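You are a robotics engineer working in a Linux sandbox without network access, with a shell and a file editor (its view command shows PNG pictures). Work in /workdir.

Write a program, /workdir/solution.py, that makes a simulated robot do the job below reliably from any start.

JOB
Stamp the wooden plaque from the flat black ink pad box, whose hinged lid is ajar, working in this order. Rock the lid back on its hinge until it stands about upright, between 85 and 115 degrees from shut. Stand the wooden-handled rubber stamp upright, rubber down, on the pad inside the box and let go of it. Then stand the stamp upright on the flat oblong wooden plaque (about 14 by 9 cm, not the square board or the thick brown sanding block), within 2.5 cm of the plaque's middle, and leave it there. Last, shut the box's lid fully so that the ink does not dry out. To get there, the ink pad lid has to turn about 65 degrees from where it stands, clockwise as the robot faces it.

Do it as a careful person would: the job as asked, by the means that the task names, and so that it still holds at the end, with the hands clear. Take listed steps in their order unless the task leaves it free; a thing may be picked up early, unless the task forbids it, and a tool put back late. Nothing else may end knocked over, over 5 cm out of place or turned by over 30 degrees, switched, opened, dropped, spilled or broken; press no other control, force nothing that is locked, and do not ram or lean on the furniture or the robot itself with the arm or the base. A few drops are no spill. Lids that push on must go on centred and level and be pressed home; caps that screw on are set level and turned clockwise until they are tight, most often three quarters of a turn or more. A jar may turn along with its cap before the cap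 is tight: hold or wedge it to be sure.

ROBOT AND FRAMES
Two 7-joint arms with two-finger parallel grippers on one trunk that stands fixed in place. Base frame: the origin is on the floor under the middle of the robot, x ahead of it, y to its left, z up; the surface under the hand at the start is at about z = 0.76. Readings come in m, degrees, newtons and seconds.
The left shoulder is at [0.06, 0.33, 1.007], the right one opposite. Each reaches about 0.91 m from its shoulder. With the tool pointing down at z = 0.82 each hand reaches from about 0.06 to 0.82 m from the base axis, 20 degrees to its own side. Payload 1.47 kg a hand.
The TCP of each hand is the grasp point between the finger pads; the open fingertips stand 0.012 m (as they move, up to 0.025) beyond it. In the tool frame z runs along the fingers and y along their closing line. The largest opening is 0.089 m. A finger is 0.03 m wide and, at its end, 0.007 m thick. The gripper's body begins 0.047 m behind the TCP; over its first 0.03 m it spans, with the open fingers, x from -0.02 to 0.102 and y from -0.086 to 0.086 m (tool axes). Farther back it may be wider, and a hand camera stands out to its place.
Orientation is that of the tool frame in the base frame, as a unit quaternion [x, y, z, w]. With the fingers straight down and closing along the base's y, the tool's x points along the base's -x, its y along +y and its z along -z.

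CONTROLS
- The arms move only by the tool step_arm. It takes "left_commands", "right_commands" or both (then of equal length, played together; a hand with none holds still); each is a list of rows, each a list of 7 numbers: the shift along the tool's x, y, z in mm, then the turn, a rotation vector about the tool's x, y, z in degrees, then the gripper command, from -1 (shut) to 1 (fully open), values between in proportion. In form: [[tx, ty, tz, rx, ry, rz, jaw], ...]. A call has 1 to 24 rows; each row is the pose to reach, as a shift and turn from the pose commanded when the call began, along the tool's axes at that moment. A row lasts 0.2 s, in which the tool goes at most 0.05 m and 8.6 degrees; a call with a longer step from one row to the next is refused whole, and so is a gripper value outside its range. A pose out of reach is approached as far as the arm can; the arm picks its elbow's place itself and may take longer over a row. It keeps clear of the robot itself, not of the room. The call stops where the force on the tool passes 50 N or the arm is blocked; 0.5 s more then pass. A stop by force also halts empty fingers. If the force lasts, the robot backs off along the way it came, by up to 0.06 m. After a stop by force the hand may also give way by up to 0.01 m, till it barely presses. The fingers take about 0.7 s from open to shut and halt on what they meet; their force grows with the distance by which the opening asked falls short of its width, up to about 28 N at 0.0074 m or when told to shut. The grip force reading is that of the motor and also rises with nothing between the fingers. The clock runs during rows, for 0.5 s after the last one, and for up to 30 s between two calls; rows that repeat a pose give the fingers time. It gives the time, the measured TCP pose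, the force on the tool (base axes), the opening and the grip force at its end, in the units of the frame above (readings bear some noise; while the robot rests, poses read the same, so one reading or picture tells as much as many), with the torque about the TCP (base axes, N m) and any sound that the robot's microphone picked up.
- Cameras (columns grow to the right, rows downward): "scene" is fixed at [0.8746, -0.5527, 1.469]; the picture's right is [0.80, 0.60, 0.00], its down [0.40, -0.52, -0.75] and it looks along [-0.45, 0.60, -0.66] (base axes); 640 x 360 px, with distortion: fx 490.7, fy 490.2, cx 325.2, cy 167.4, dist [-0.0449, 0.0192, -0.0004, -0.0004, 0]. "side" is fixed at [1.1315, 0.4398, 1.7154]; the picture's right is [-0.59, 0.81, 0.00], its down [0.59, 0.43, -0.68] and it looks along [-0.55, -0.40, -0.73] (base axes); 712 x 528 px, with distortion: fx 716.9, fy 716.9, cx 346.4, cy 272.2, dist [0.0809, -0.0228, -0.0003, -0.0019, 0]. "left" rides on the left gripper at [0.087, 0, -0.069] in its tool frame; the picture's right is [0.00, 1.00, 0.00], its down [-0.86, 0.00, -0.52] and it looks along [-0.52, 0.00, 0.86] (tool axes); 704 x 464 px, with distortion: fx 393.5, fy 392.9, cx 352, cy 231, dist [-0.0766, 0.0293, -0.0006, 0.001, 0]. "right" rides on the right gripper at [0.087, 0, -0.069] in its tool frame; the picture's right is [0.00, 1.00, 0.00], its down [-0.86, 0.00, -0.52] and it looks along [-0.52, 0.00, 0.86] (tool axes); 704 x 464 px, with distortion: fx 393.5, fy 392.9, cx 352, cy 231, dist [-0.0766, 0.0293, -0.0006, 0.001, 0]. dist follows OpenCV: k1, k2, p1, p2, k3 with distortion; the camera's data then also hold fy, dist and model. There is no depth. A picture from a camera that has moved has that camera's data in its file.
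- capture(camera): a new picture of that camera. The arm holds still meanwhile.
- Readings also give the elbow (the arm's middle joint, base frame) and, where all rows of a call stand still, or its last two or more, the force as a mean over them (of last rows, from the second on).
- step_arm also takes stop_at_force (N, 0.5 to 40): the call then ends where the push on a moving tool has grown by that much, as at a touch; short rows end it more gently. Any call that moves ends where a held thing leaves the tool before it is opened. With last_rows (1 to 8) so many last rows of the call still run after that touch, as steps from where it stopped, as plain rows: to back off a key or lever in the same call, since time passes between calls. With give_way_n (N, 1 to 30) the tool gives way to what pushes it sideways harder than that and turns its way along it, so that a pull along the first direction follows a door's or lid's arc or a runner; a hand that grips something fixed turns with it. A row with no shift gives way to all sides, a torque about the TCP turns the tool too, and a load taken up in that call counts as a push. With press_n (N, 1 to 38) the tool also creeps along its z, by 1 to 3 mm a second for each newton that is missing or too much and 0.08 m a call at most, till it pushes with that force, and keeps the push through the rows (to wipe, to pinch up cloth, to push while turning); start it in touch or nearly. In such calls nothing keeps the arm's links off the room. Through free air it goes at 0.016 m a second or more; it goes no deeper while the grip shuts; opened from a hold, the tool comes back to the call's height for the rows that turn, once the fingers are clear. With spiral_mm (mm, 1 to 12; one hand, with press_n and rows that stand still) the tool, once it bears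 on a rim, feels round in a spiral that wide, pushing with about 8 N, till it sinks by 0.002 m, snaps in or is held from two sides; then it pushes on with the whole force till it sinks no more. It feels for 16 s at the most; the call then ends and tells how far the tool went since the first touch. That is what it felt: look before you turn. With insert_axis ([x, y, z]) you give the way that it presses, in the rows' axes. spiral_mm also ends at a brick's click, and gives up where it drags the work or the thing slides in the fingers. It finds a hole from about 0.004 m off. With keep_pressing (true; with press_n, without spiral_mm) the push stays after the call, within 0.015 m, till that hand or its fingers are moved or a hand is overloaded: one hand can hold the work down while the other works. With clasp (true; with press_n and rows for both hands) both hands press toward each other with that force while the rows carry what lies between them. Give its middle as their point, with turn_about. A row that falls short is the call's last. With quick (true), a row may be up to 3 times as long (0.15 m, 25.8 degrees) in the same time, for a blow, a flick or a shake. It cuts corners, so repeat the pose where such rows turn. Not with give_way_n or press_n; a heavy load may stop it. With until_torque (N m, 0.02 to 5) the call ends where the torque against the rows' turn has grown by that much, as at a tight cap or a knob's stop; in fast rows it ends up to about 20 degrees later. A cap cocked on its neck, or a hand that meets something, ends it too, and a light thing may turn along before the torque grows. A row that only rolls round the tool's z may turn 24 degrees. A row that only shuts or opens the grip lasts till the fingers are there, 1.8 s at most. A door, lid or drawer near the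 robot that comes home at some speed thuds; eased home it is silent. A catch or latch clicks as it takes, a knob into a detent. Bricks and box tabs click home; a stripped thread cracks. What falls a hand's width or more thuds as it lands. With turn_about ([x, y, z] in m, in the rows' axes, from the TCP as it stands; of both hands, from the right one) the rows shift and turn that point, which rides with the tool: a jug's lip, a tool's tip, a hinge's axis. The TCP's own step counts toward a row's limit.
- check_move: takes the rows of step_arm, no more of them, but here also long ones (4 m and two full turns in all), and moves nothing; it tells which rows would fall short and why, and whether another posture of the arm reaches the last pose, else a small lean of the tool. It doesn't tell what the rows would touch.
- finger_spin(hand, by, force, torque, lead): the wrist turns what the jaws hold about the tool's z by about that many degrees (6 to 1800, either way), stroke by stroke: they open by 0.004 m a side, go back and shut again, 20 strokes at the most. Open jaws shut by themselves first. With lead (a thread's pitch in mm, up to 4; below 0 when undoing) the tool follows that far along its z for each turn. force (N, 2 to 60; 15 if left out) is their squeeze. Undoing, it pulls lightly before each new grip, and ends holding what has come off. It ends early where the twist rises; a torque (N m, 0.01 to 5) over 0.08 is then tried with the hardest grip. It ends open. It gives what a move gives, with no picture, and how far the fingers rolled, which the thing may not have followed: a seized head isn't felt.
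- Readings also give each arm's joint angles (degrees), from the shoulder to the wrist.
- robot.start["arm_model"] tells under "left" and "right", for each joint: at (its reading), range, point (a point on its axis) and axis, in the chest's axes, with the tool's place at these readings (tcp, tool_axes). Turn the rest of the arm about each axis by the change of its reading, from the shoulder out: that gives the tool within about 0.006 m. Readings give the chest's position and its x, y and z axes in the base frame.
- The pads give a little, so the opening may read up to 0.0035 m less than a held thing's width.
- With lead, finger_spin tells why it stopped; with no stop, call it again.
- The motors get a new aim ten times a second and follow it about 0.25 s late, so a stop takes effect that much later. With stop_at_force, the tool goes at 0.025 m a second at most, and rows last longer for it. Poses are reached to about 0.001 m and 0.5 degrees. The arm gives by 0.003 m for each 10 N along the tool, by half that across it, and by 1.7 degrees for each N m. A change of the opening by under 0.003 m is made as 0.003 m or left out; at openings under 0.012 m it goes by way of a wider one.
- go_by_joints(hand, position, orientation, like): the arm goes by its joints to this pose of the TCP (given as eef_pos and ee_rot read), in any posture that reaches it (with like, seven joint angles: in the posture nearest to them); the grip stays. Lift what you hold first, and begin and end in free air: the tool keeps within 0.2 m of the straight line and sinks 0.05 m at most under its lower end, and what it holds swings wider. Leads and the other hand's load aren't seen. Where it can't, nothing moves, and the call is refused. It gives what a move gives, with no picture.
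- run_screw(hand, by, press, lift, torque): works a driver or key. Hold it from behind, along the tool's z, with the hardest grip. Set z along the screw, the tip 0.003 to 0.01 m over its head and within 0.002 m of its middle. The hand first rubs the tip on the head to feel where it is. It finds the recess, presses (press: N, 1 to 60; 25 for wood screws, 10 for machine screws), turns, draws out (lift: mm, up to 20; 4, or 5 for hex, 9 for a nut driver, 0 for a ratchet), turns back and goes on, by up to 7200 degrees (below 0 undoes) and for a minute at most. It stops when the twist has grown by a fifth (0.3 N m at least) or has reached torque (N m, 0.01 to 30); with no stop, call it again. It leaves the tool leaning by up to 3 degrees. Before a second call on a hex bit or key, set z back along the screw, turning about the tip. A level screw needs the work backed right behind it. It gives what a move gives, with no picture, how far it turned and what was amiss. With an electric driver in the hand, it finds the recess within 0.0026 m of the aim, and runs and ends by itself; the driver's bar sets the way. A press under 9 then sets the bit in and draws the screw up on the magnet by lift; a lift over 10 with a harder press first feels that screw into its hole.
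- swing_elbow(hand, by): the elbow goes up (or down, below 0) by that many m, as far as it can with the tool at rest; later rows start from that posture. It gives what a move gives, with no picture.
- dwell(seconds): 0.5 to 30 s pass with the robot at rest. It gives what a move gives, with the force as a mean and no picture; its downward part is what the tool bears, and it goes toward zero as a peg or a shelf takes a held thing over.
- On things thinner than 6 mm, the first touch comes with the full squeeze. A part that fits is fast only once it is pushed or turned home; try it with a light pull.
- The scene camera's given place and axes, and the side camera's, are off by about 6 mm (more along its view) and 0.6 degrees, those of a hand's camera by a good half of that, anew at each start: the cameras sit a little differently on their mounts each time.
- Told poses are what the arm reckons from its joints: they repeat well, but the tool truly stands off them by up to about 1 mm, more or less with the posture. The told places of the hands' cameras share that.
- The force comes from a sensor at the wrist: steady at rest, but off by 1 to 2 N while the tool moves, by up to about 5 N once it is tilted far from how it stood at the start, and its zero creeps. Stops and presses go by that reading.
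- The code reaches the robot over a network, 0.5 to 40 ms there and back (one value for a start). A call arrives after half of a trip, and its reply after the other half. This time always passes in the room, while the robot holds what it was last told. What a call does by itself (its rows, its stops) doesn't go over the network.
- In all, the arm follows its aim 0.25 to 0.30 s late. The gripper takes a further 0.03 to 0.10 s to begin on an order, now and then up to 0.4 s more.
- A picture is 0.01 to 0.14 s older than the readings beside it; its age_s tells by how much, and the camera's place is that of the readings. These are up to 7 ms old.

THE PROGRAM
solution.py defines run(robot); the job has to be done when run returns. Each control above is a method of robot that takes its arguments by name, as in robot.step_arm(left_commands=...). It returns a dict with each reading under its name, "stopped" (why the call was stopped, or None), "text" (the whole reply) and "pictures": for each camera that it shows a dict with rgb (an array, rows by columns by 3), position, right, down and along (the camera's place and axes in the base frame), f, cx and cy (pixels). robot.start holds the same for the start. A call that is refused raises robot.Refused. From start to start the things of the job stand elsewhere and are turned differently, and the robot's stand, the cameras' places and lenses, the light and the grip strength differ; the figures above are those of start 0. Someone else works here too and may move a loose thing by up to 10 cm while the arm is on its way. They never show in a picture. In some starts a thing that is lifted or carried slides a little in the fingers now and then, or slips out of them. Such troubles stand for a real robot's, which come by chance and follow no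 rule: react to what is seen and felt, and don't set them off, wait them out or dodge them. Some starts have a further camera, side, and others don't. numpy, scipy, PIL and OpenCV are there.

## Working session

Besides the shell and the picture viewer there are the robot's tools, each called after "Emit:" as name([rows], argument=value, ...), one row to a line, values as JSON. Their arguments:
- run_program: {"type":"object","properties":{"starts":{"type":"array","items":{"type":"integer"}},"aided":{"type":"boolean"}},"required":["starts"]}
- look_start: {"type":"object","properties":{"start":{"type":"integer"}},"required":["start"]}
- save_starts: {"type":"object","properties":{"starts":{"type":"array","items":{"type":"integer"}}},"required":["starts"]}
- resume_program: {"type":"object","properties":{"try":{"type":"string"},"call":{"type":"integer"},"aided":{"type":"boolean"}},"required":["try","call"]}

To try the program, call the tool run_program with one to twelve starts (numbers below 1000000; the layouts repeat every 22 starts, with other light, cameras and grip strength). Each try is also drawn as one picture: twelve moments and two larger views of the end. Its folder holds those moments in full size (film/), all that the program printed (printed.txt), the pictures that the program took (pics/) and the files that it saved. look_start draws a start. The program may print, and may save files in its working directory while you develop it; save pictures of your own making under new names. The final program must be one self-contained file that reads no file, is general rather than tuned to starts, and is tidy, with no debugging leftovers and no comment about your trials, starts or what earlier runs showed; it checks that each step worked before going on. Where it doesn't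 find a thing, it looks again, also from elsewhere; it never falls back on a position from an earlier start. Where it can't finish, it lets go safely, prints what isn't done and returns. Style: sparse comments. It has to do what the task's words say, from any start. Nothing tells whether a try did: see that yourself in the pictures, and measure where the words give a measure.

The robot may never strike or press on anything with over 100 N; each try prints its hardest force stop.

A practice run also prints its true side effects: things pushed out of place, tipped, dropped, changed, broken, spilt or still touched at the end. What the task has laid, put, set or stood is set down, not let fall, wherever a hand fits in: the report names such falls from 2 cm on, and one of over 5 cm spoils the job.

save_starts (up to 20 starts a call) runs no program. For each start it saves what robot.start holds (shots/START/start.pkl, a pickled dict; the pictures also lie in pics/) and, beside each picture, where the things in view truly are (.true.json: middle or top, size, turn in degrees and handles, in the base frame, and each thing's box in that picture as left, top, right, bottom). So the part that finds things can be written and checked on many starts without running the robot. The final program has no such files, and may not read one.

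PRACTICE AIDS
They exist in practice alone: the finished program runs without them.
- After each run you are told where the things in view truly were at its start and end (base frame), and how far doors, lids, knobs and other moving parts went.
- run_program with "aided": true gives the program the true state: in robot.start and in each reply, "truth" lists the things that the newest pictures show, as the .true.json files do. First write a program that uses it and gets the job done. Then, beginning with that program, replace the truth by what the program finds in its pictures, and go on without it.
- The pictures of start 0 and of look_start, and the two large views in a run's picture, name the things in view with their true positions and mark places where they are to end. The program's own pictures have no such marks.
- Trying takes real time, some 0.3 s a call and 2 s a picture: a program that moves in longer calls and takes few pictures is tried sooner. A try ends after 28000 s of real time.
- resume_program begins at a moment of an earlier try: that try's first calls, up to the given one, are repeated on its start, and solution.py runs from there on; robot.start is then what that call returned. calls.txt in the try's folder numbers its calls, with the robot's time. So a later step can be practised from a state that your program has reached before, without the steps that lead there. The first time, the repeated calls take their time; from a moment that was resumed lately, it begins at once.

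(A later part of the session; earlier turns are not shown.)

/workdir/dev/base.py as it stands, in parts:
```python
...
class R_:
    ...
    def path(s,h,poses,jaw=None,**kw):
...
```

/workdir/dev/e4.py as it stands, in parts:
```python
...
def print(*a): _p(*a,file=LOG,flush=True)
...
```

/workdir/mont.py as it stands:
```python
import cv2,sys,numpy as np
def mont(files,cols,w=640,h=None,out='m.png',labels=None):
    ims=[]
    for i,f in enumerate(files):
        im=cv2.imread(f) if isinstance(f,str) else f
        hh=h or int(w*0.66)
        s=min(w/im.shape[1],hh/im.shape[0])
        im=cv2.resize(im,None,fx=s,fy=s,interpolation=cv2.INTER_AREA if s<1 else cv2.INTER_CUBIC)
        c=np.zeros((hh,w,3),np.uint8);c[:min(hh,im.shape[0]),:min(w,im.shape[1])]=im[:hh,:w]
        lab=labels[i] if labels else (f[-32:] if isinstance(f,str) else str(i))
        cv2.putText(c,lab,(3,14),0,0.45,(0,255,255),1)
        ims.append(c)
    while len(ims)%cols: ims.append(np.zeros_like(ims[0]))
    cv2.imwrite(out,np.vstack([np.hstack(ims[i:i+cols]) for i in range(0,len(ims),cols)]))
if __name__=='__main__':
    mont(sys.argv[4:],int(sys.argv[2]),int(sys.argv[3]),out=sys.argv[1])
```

View /workdir/m1012.png

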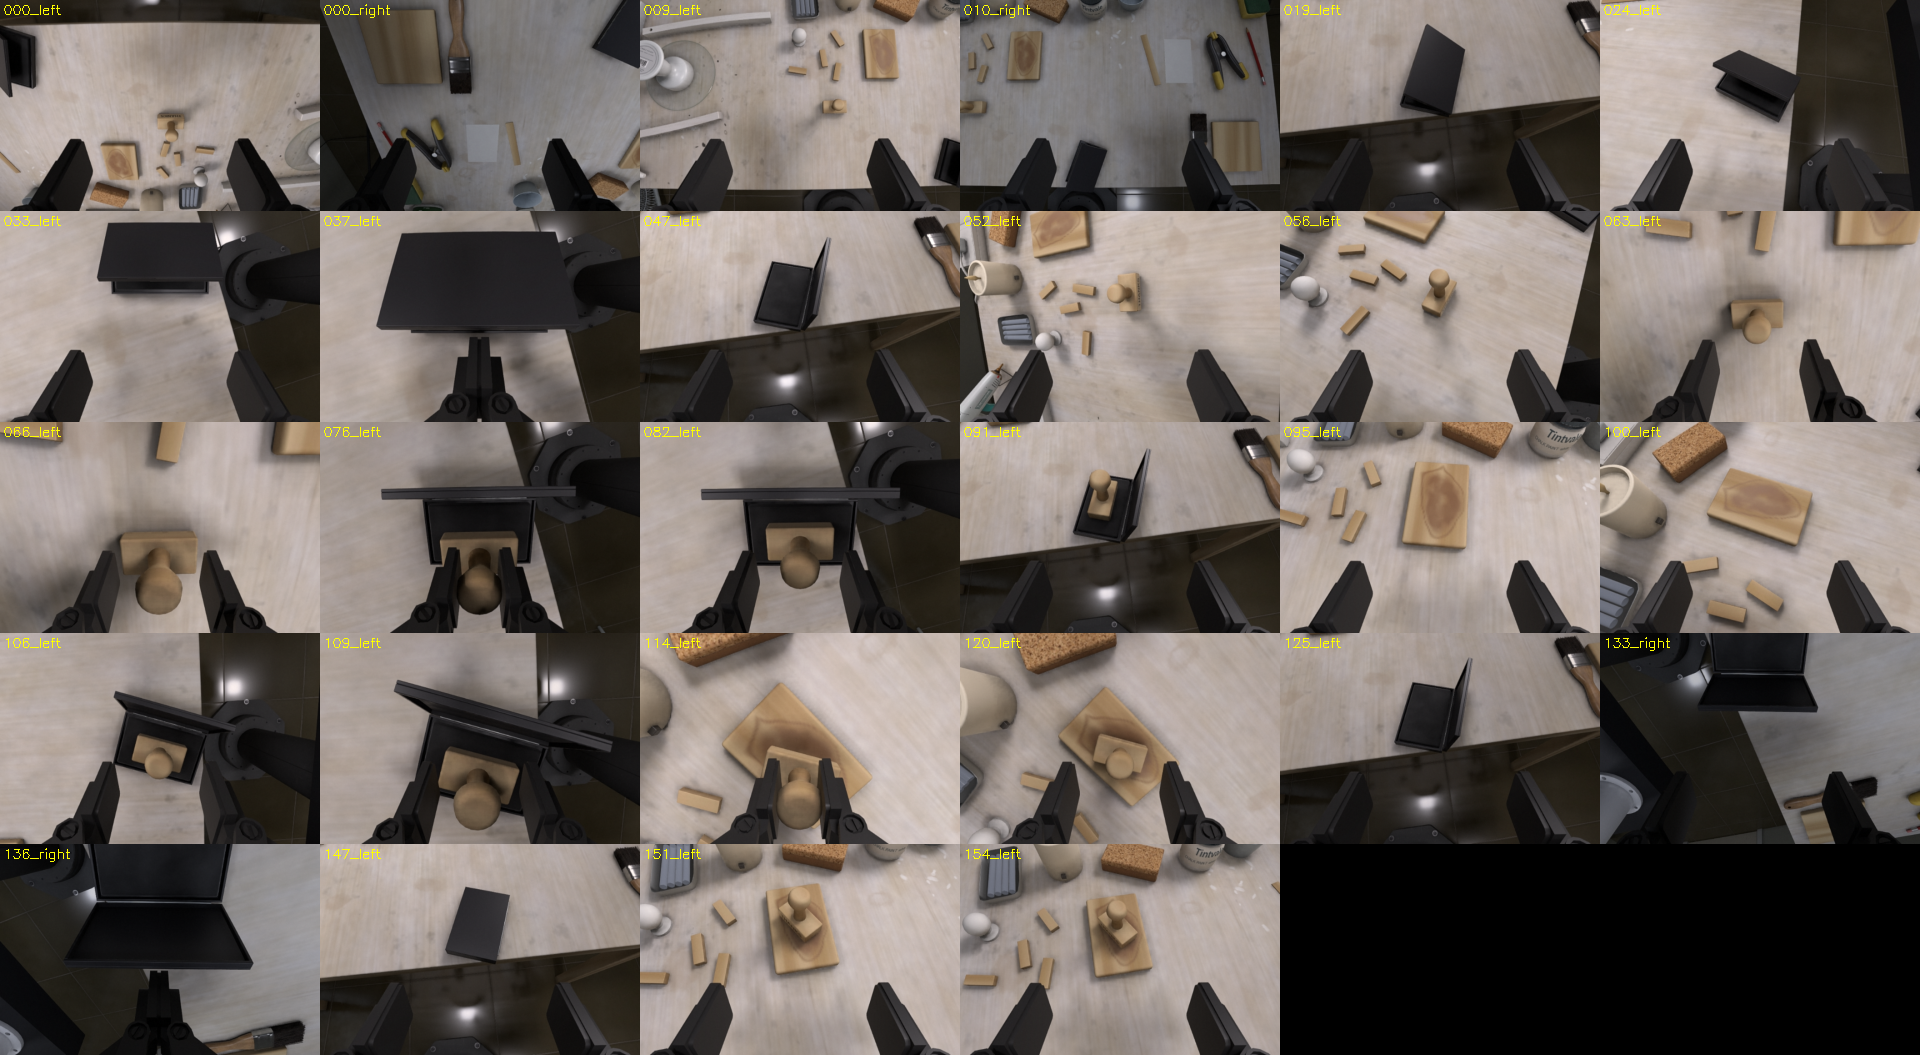

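View /workdir/m1013a.png

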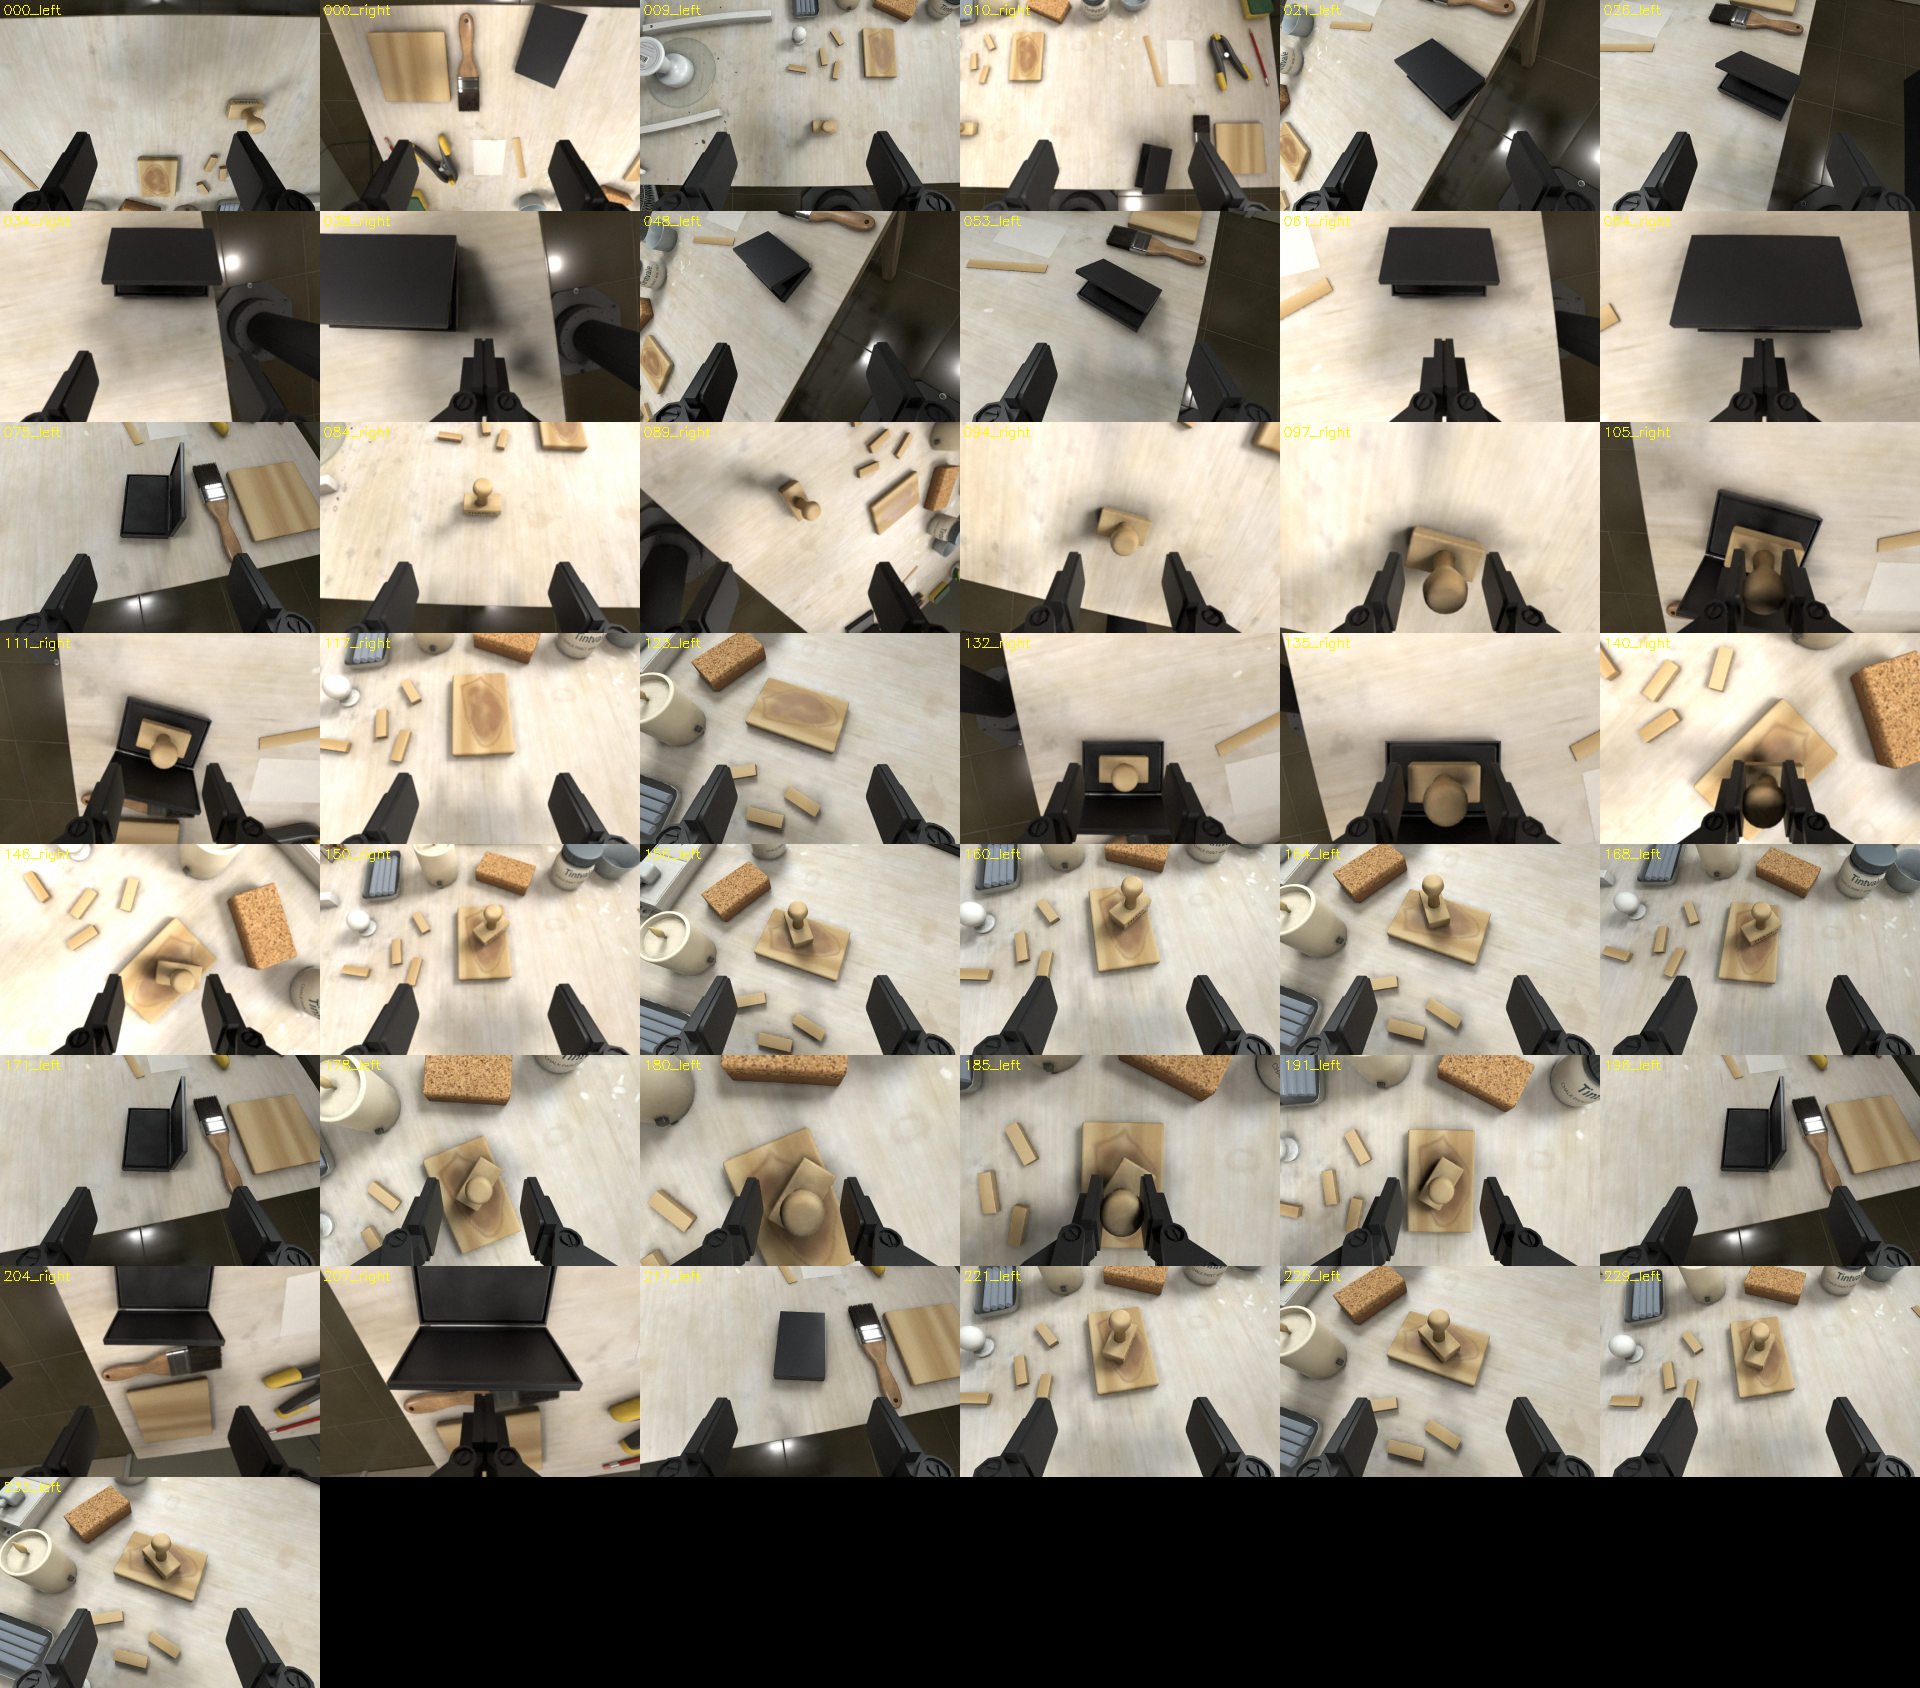

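View /workdir/m1014a.png

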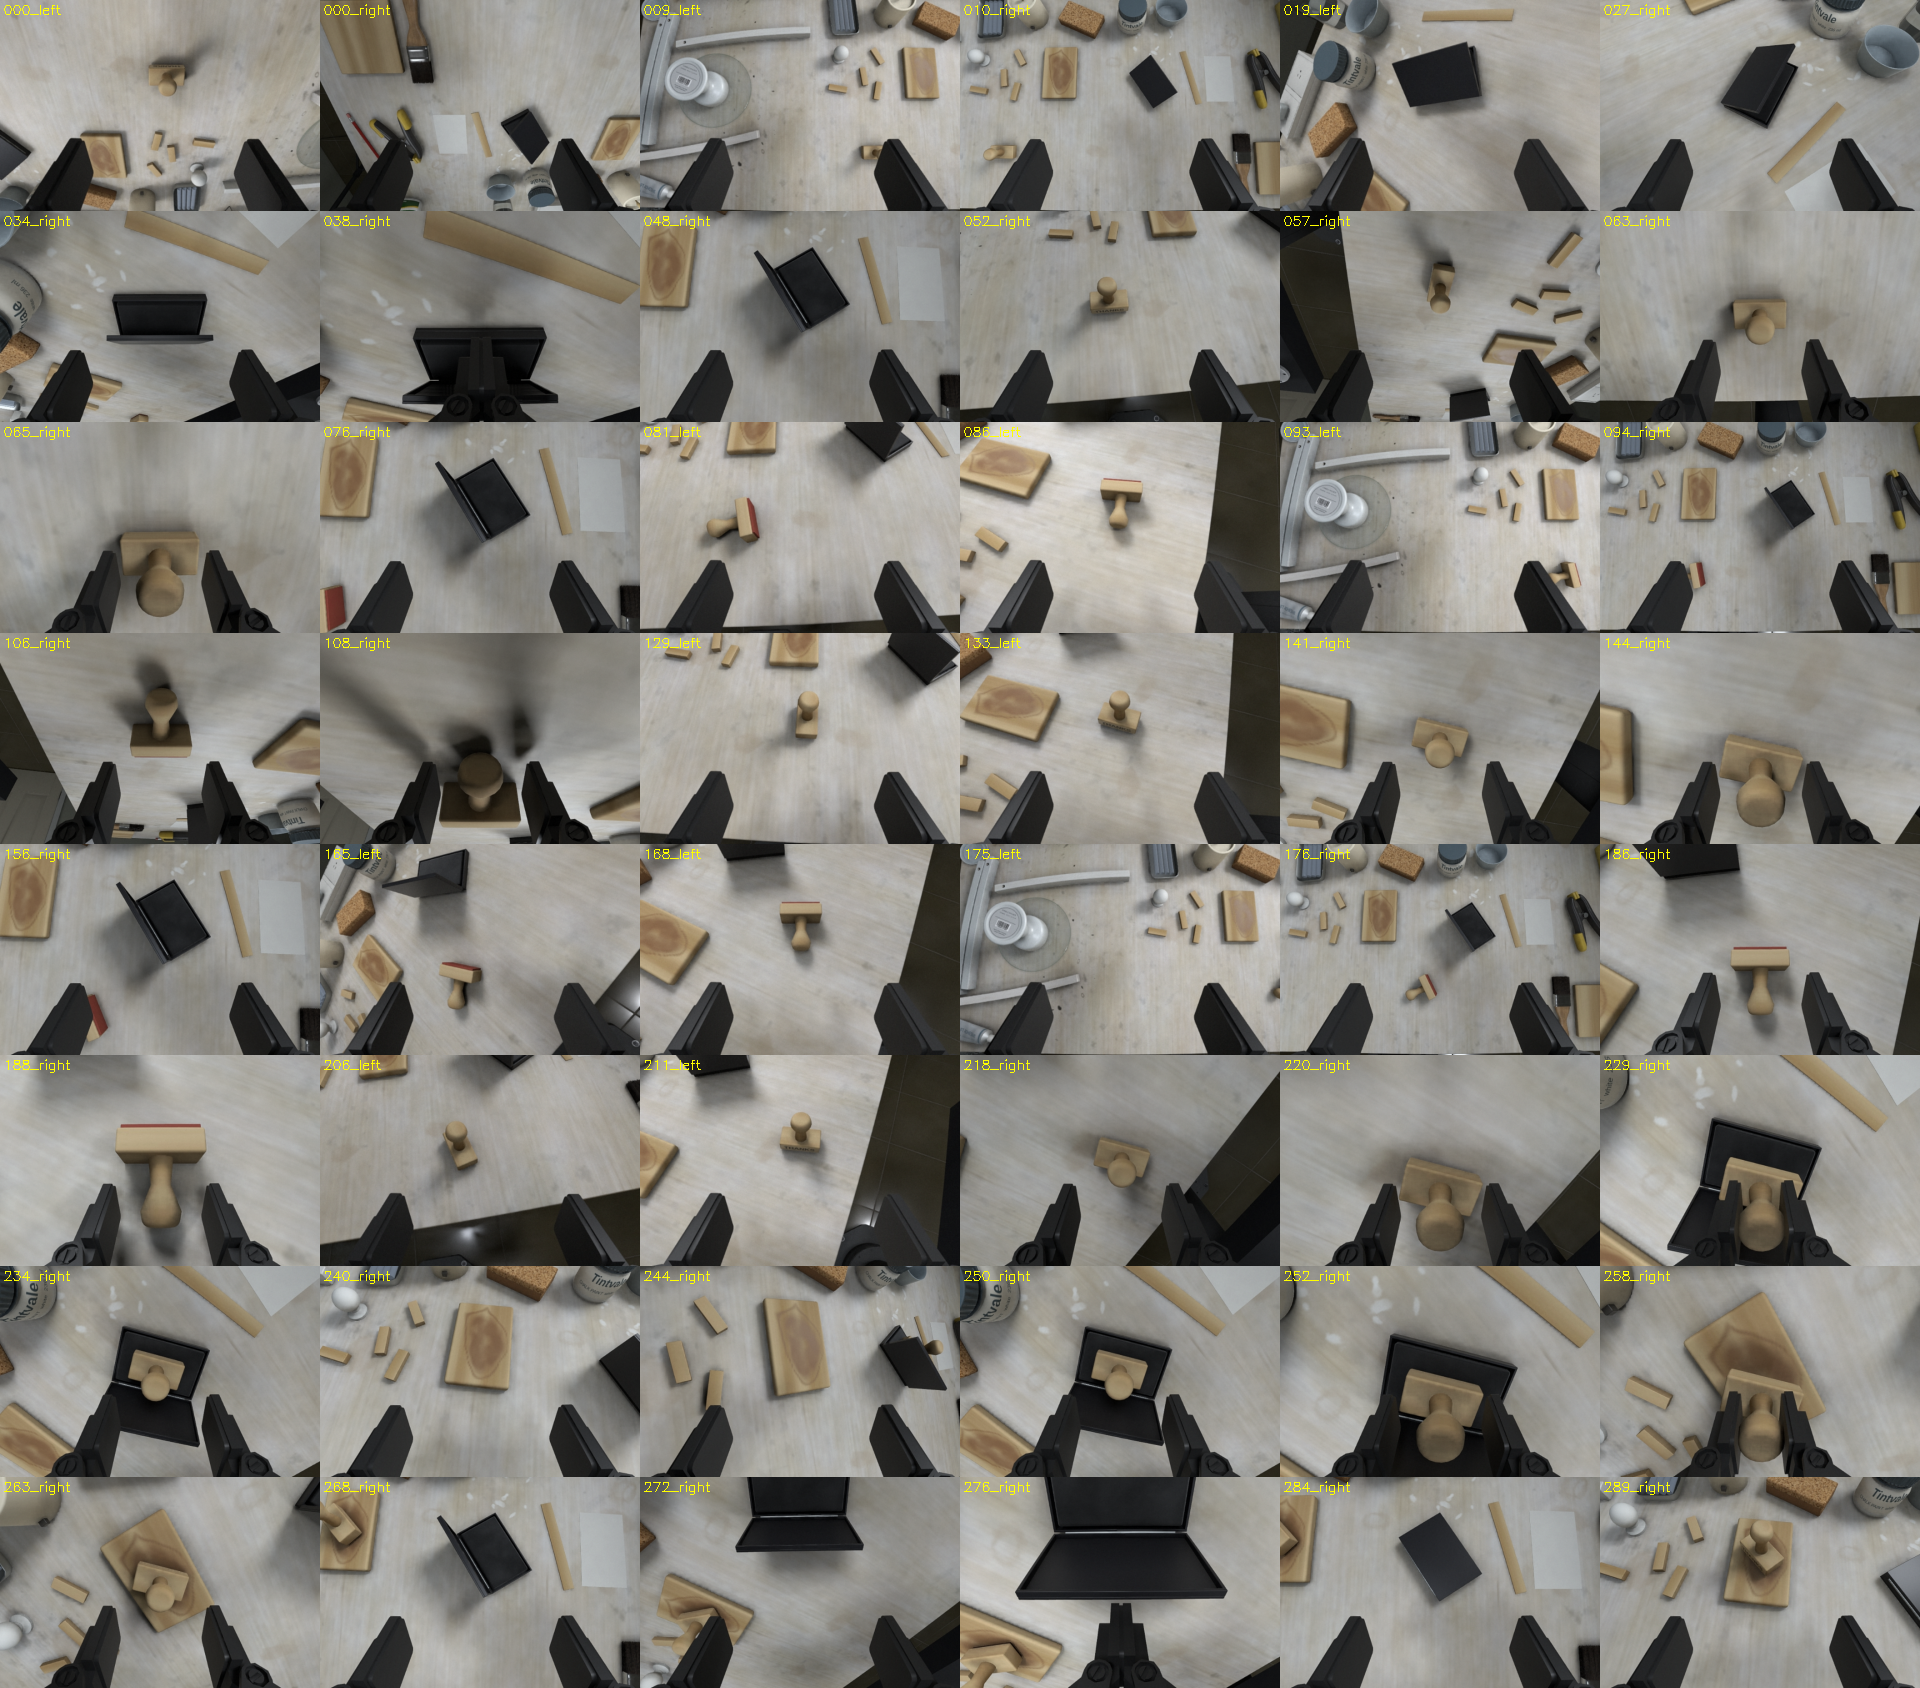

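View /workdir/m1018a.png

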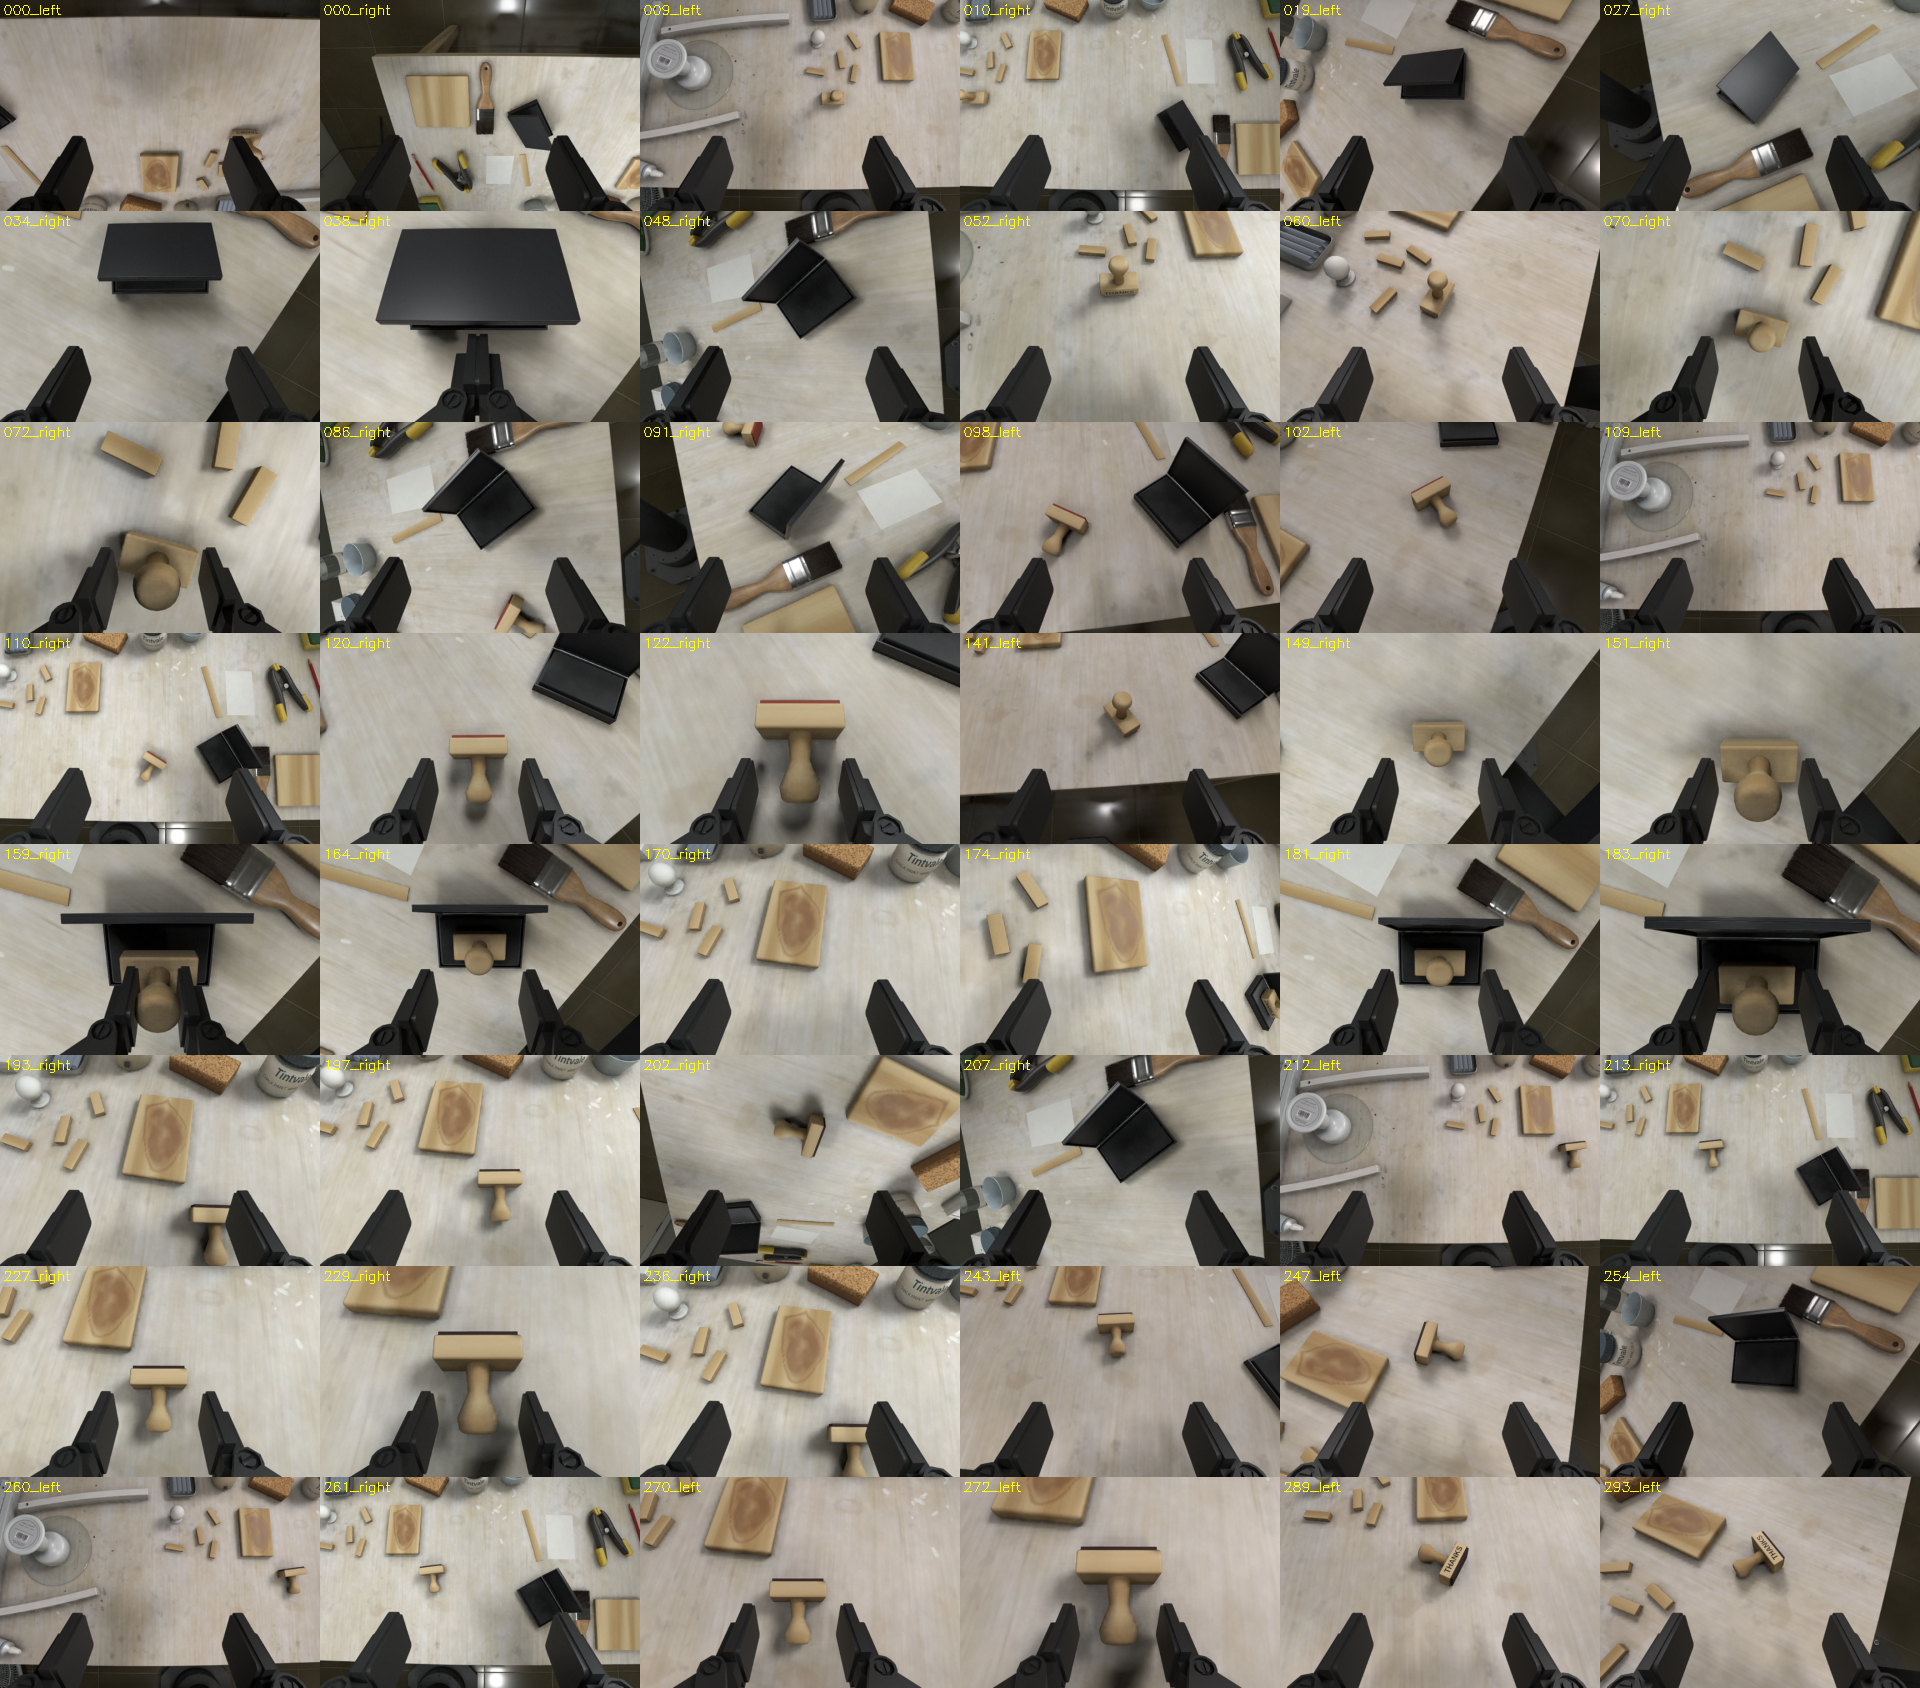

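View /workdir/m1018b.png

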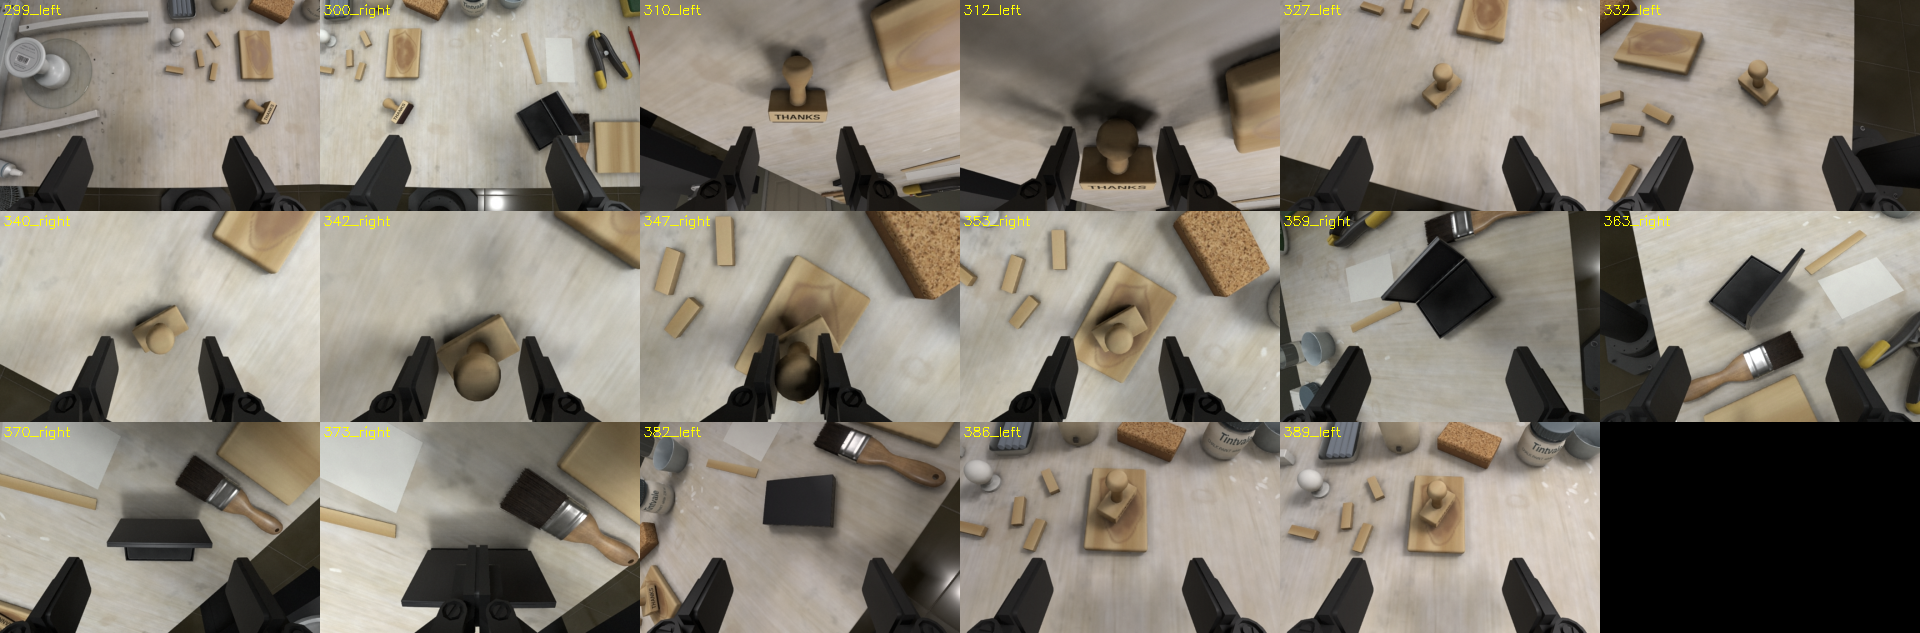

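View /workdir/m1022a.png

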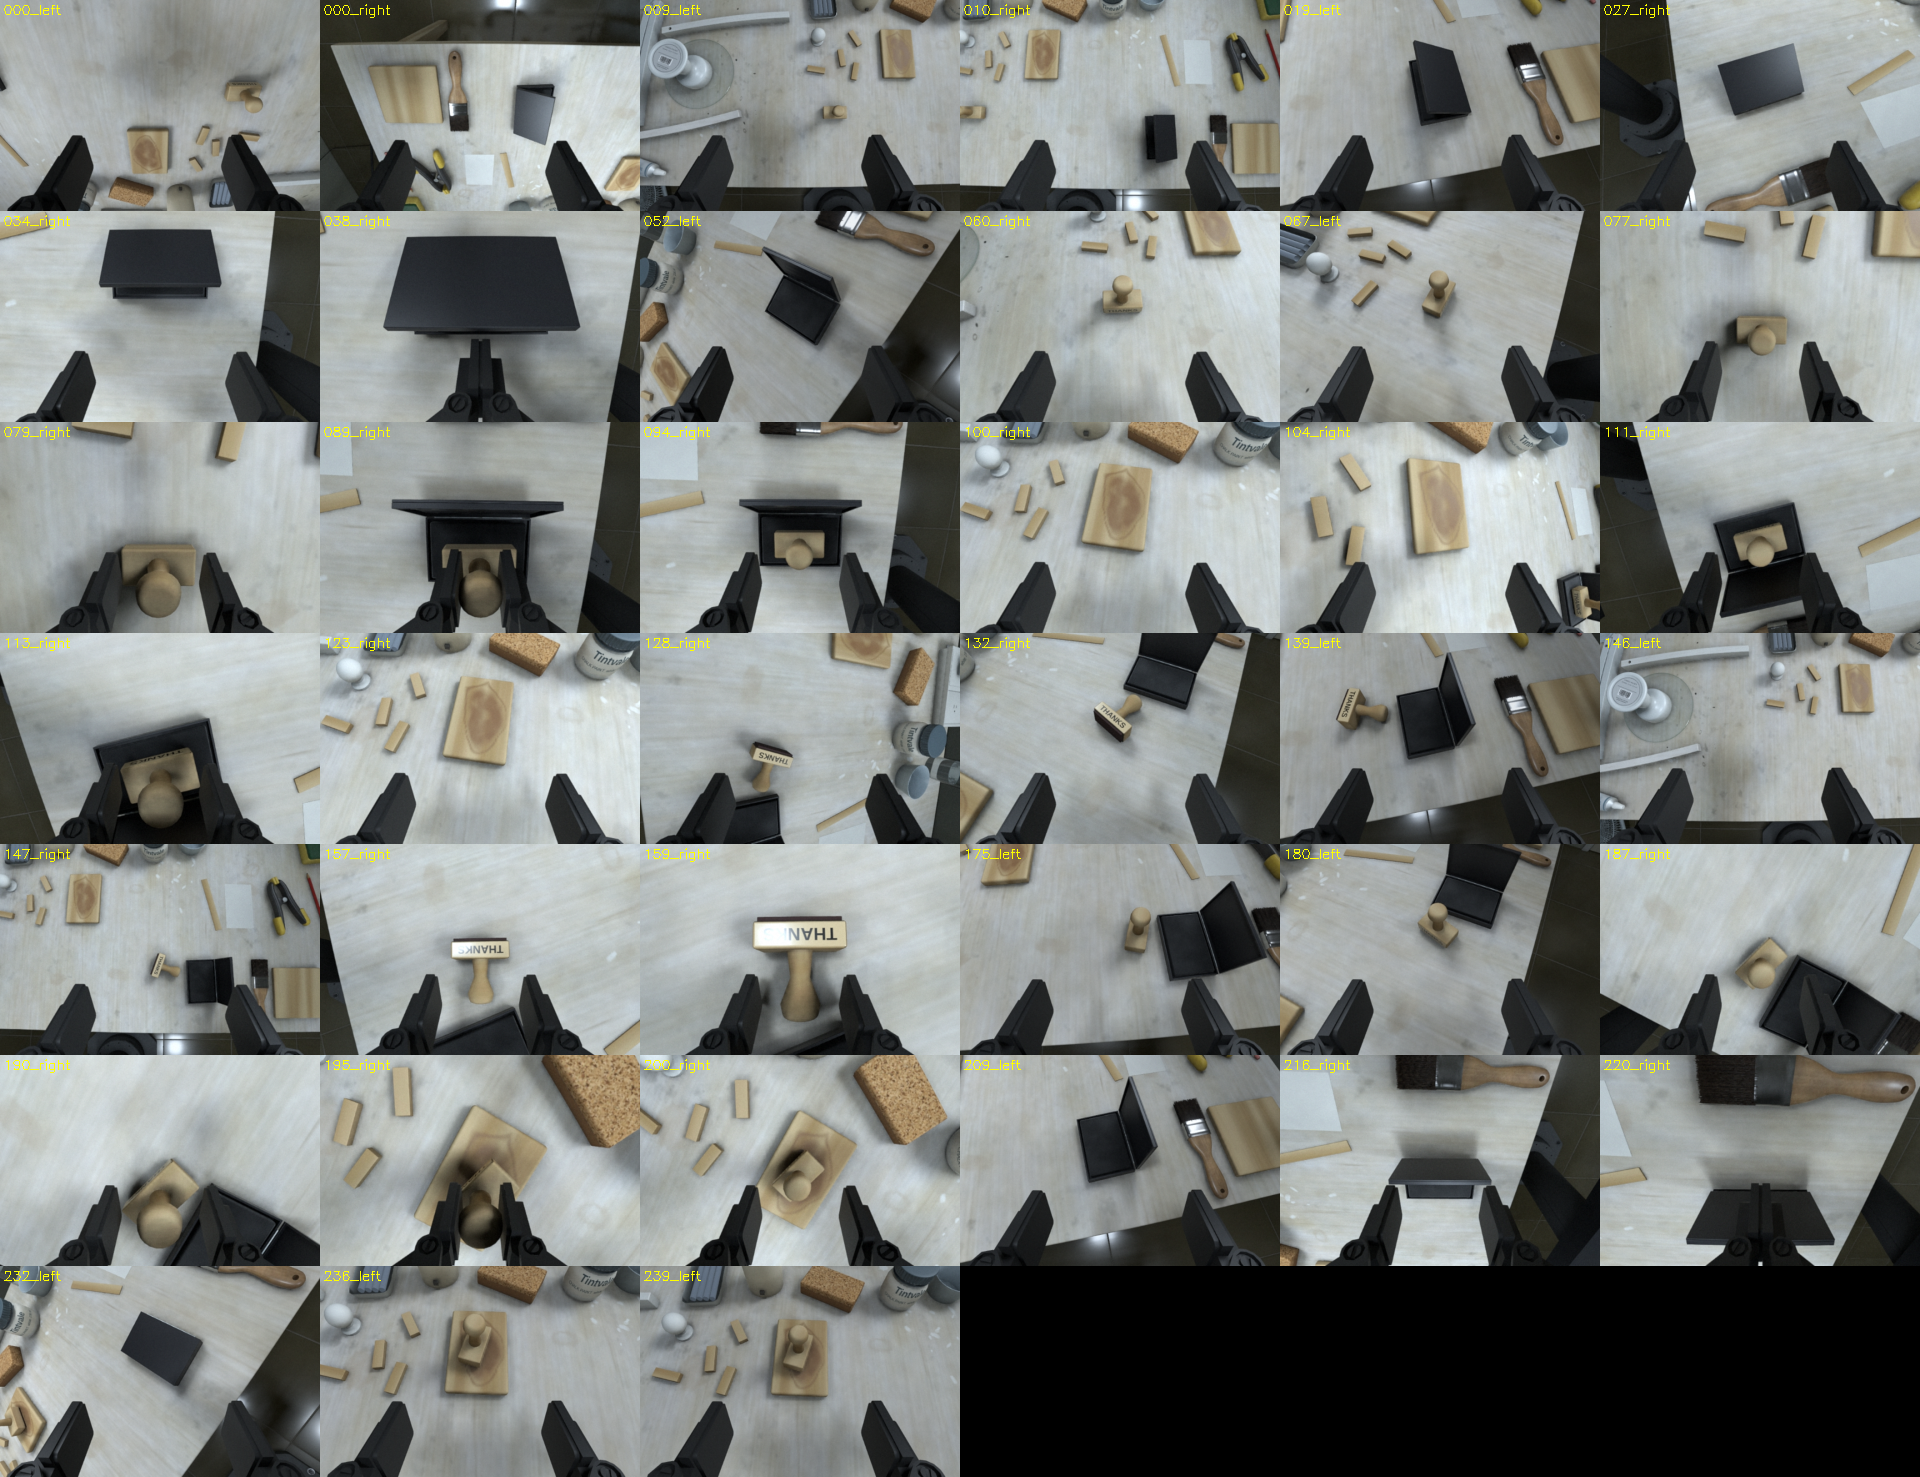

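```bash
cd /workdir && cat > seq3.py <<'E'
import sys,glob,cv2,os
from mont import mont
ims=[];lab=[]
for run in sys.argv[1:]:
    F=[f for f in sorted(glob.glob(f'runs/{run}/pics/*.png'),key=lambda f:int(os.path.basename(f).split('_')[0])) if 'scene' not in f and 'side' not in f][4:]
    ims+=[cv2.imread(f) for f in F]; lab+=[run[-4:]+' '+os.path.basename(f)[:-4] for f in F]
mont(ims,9,213,140,'m.png',lab); print(len(ims))
E
python seq3.py 024_start1016 024_start1021 024_start1023 && cp m.png m_mid.png
```

```text
80
```

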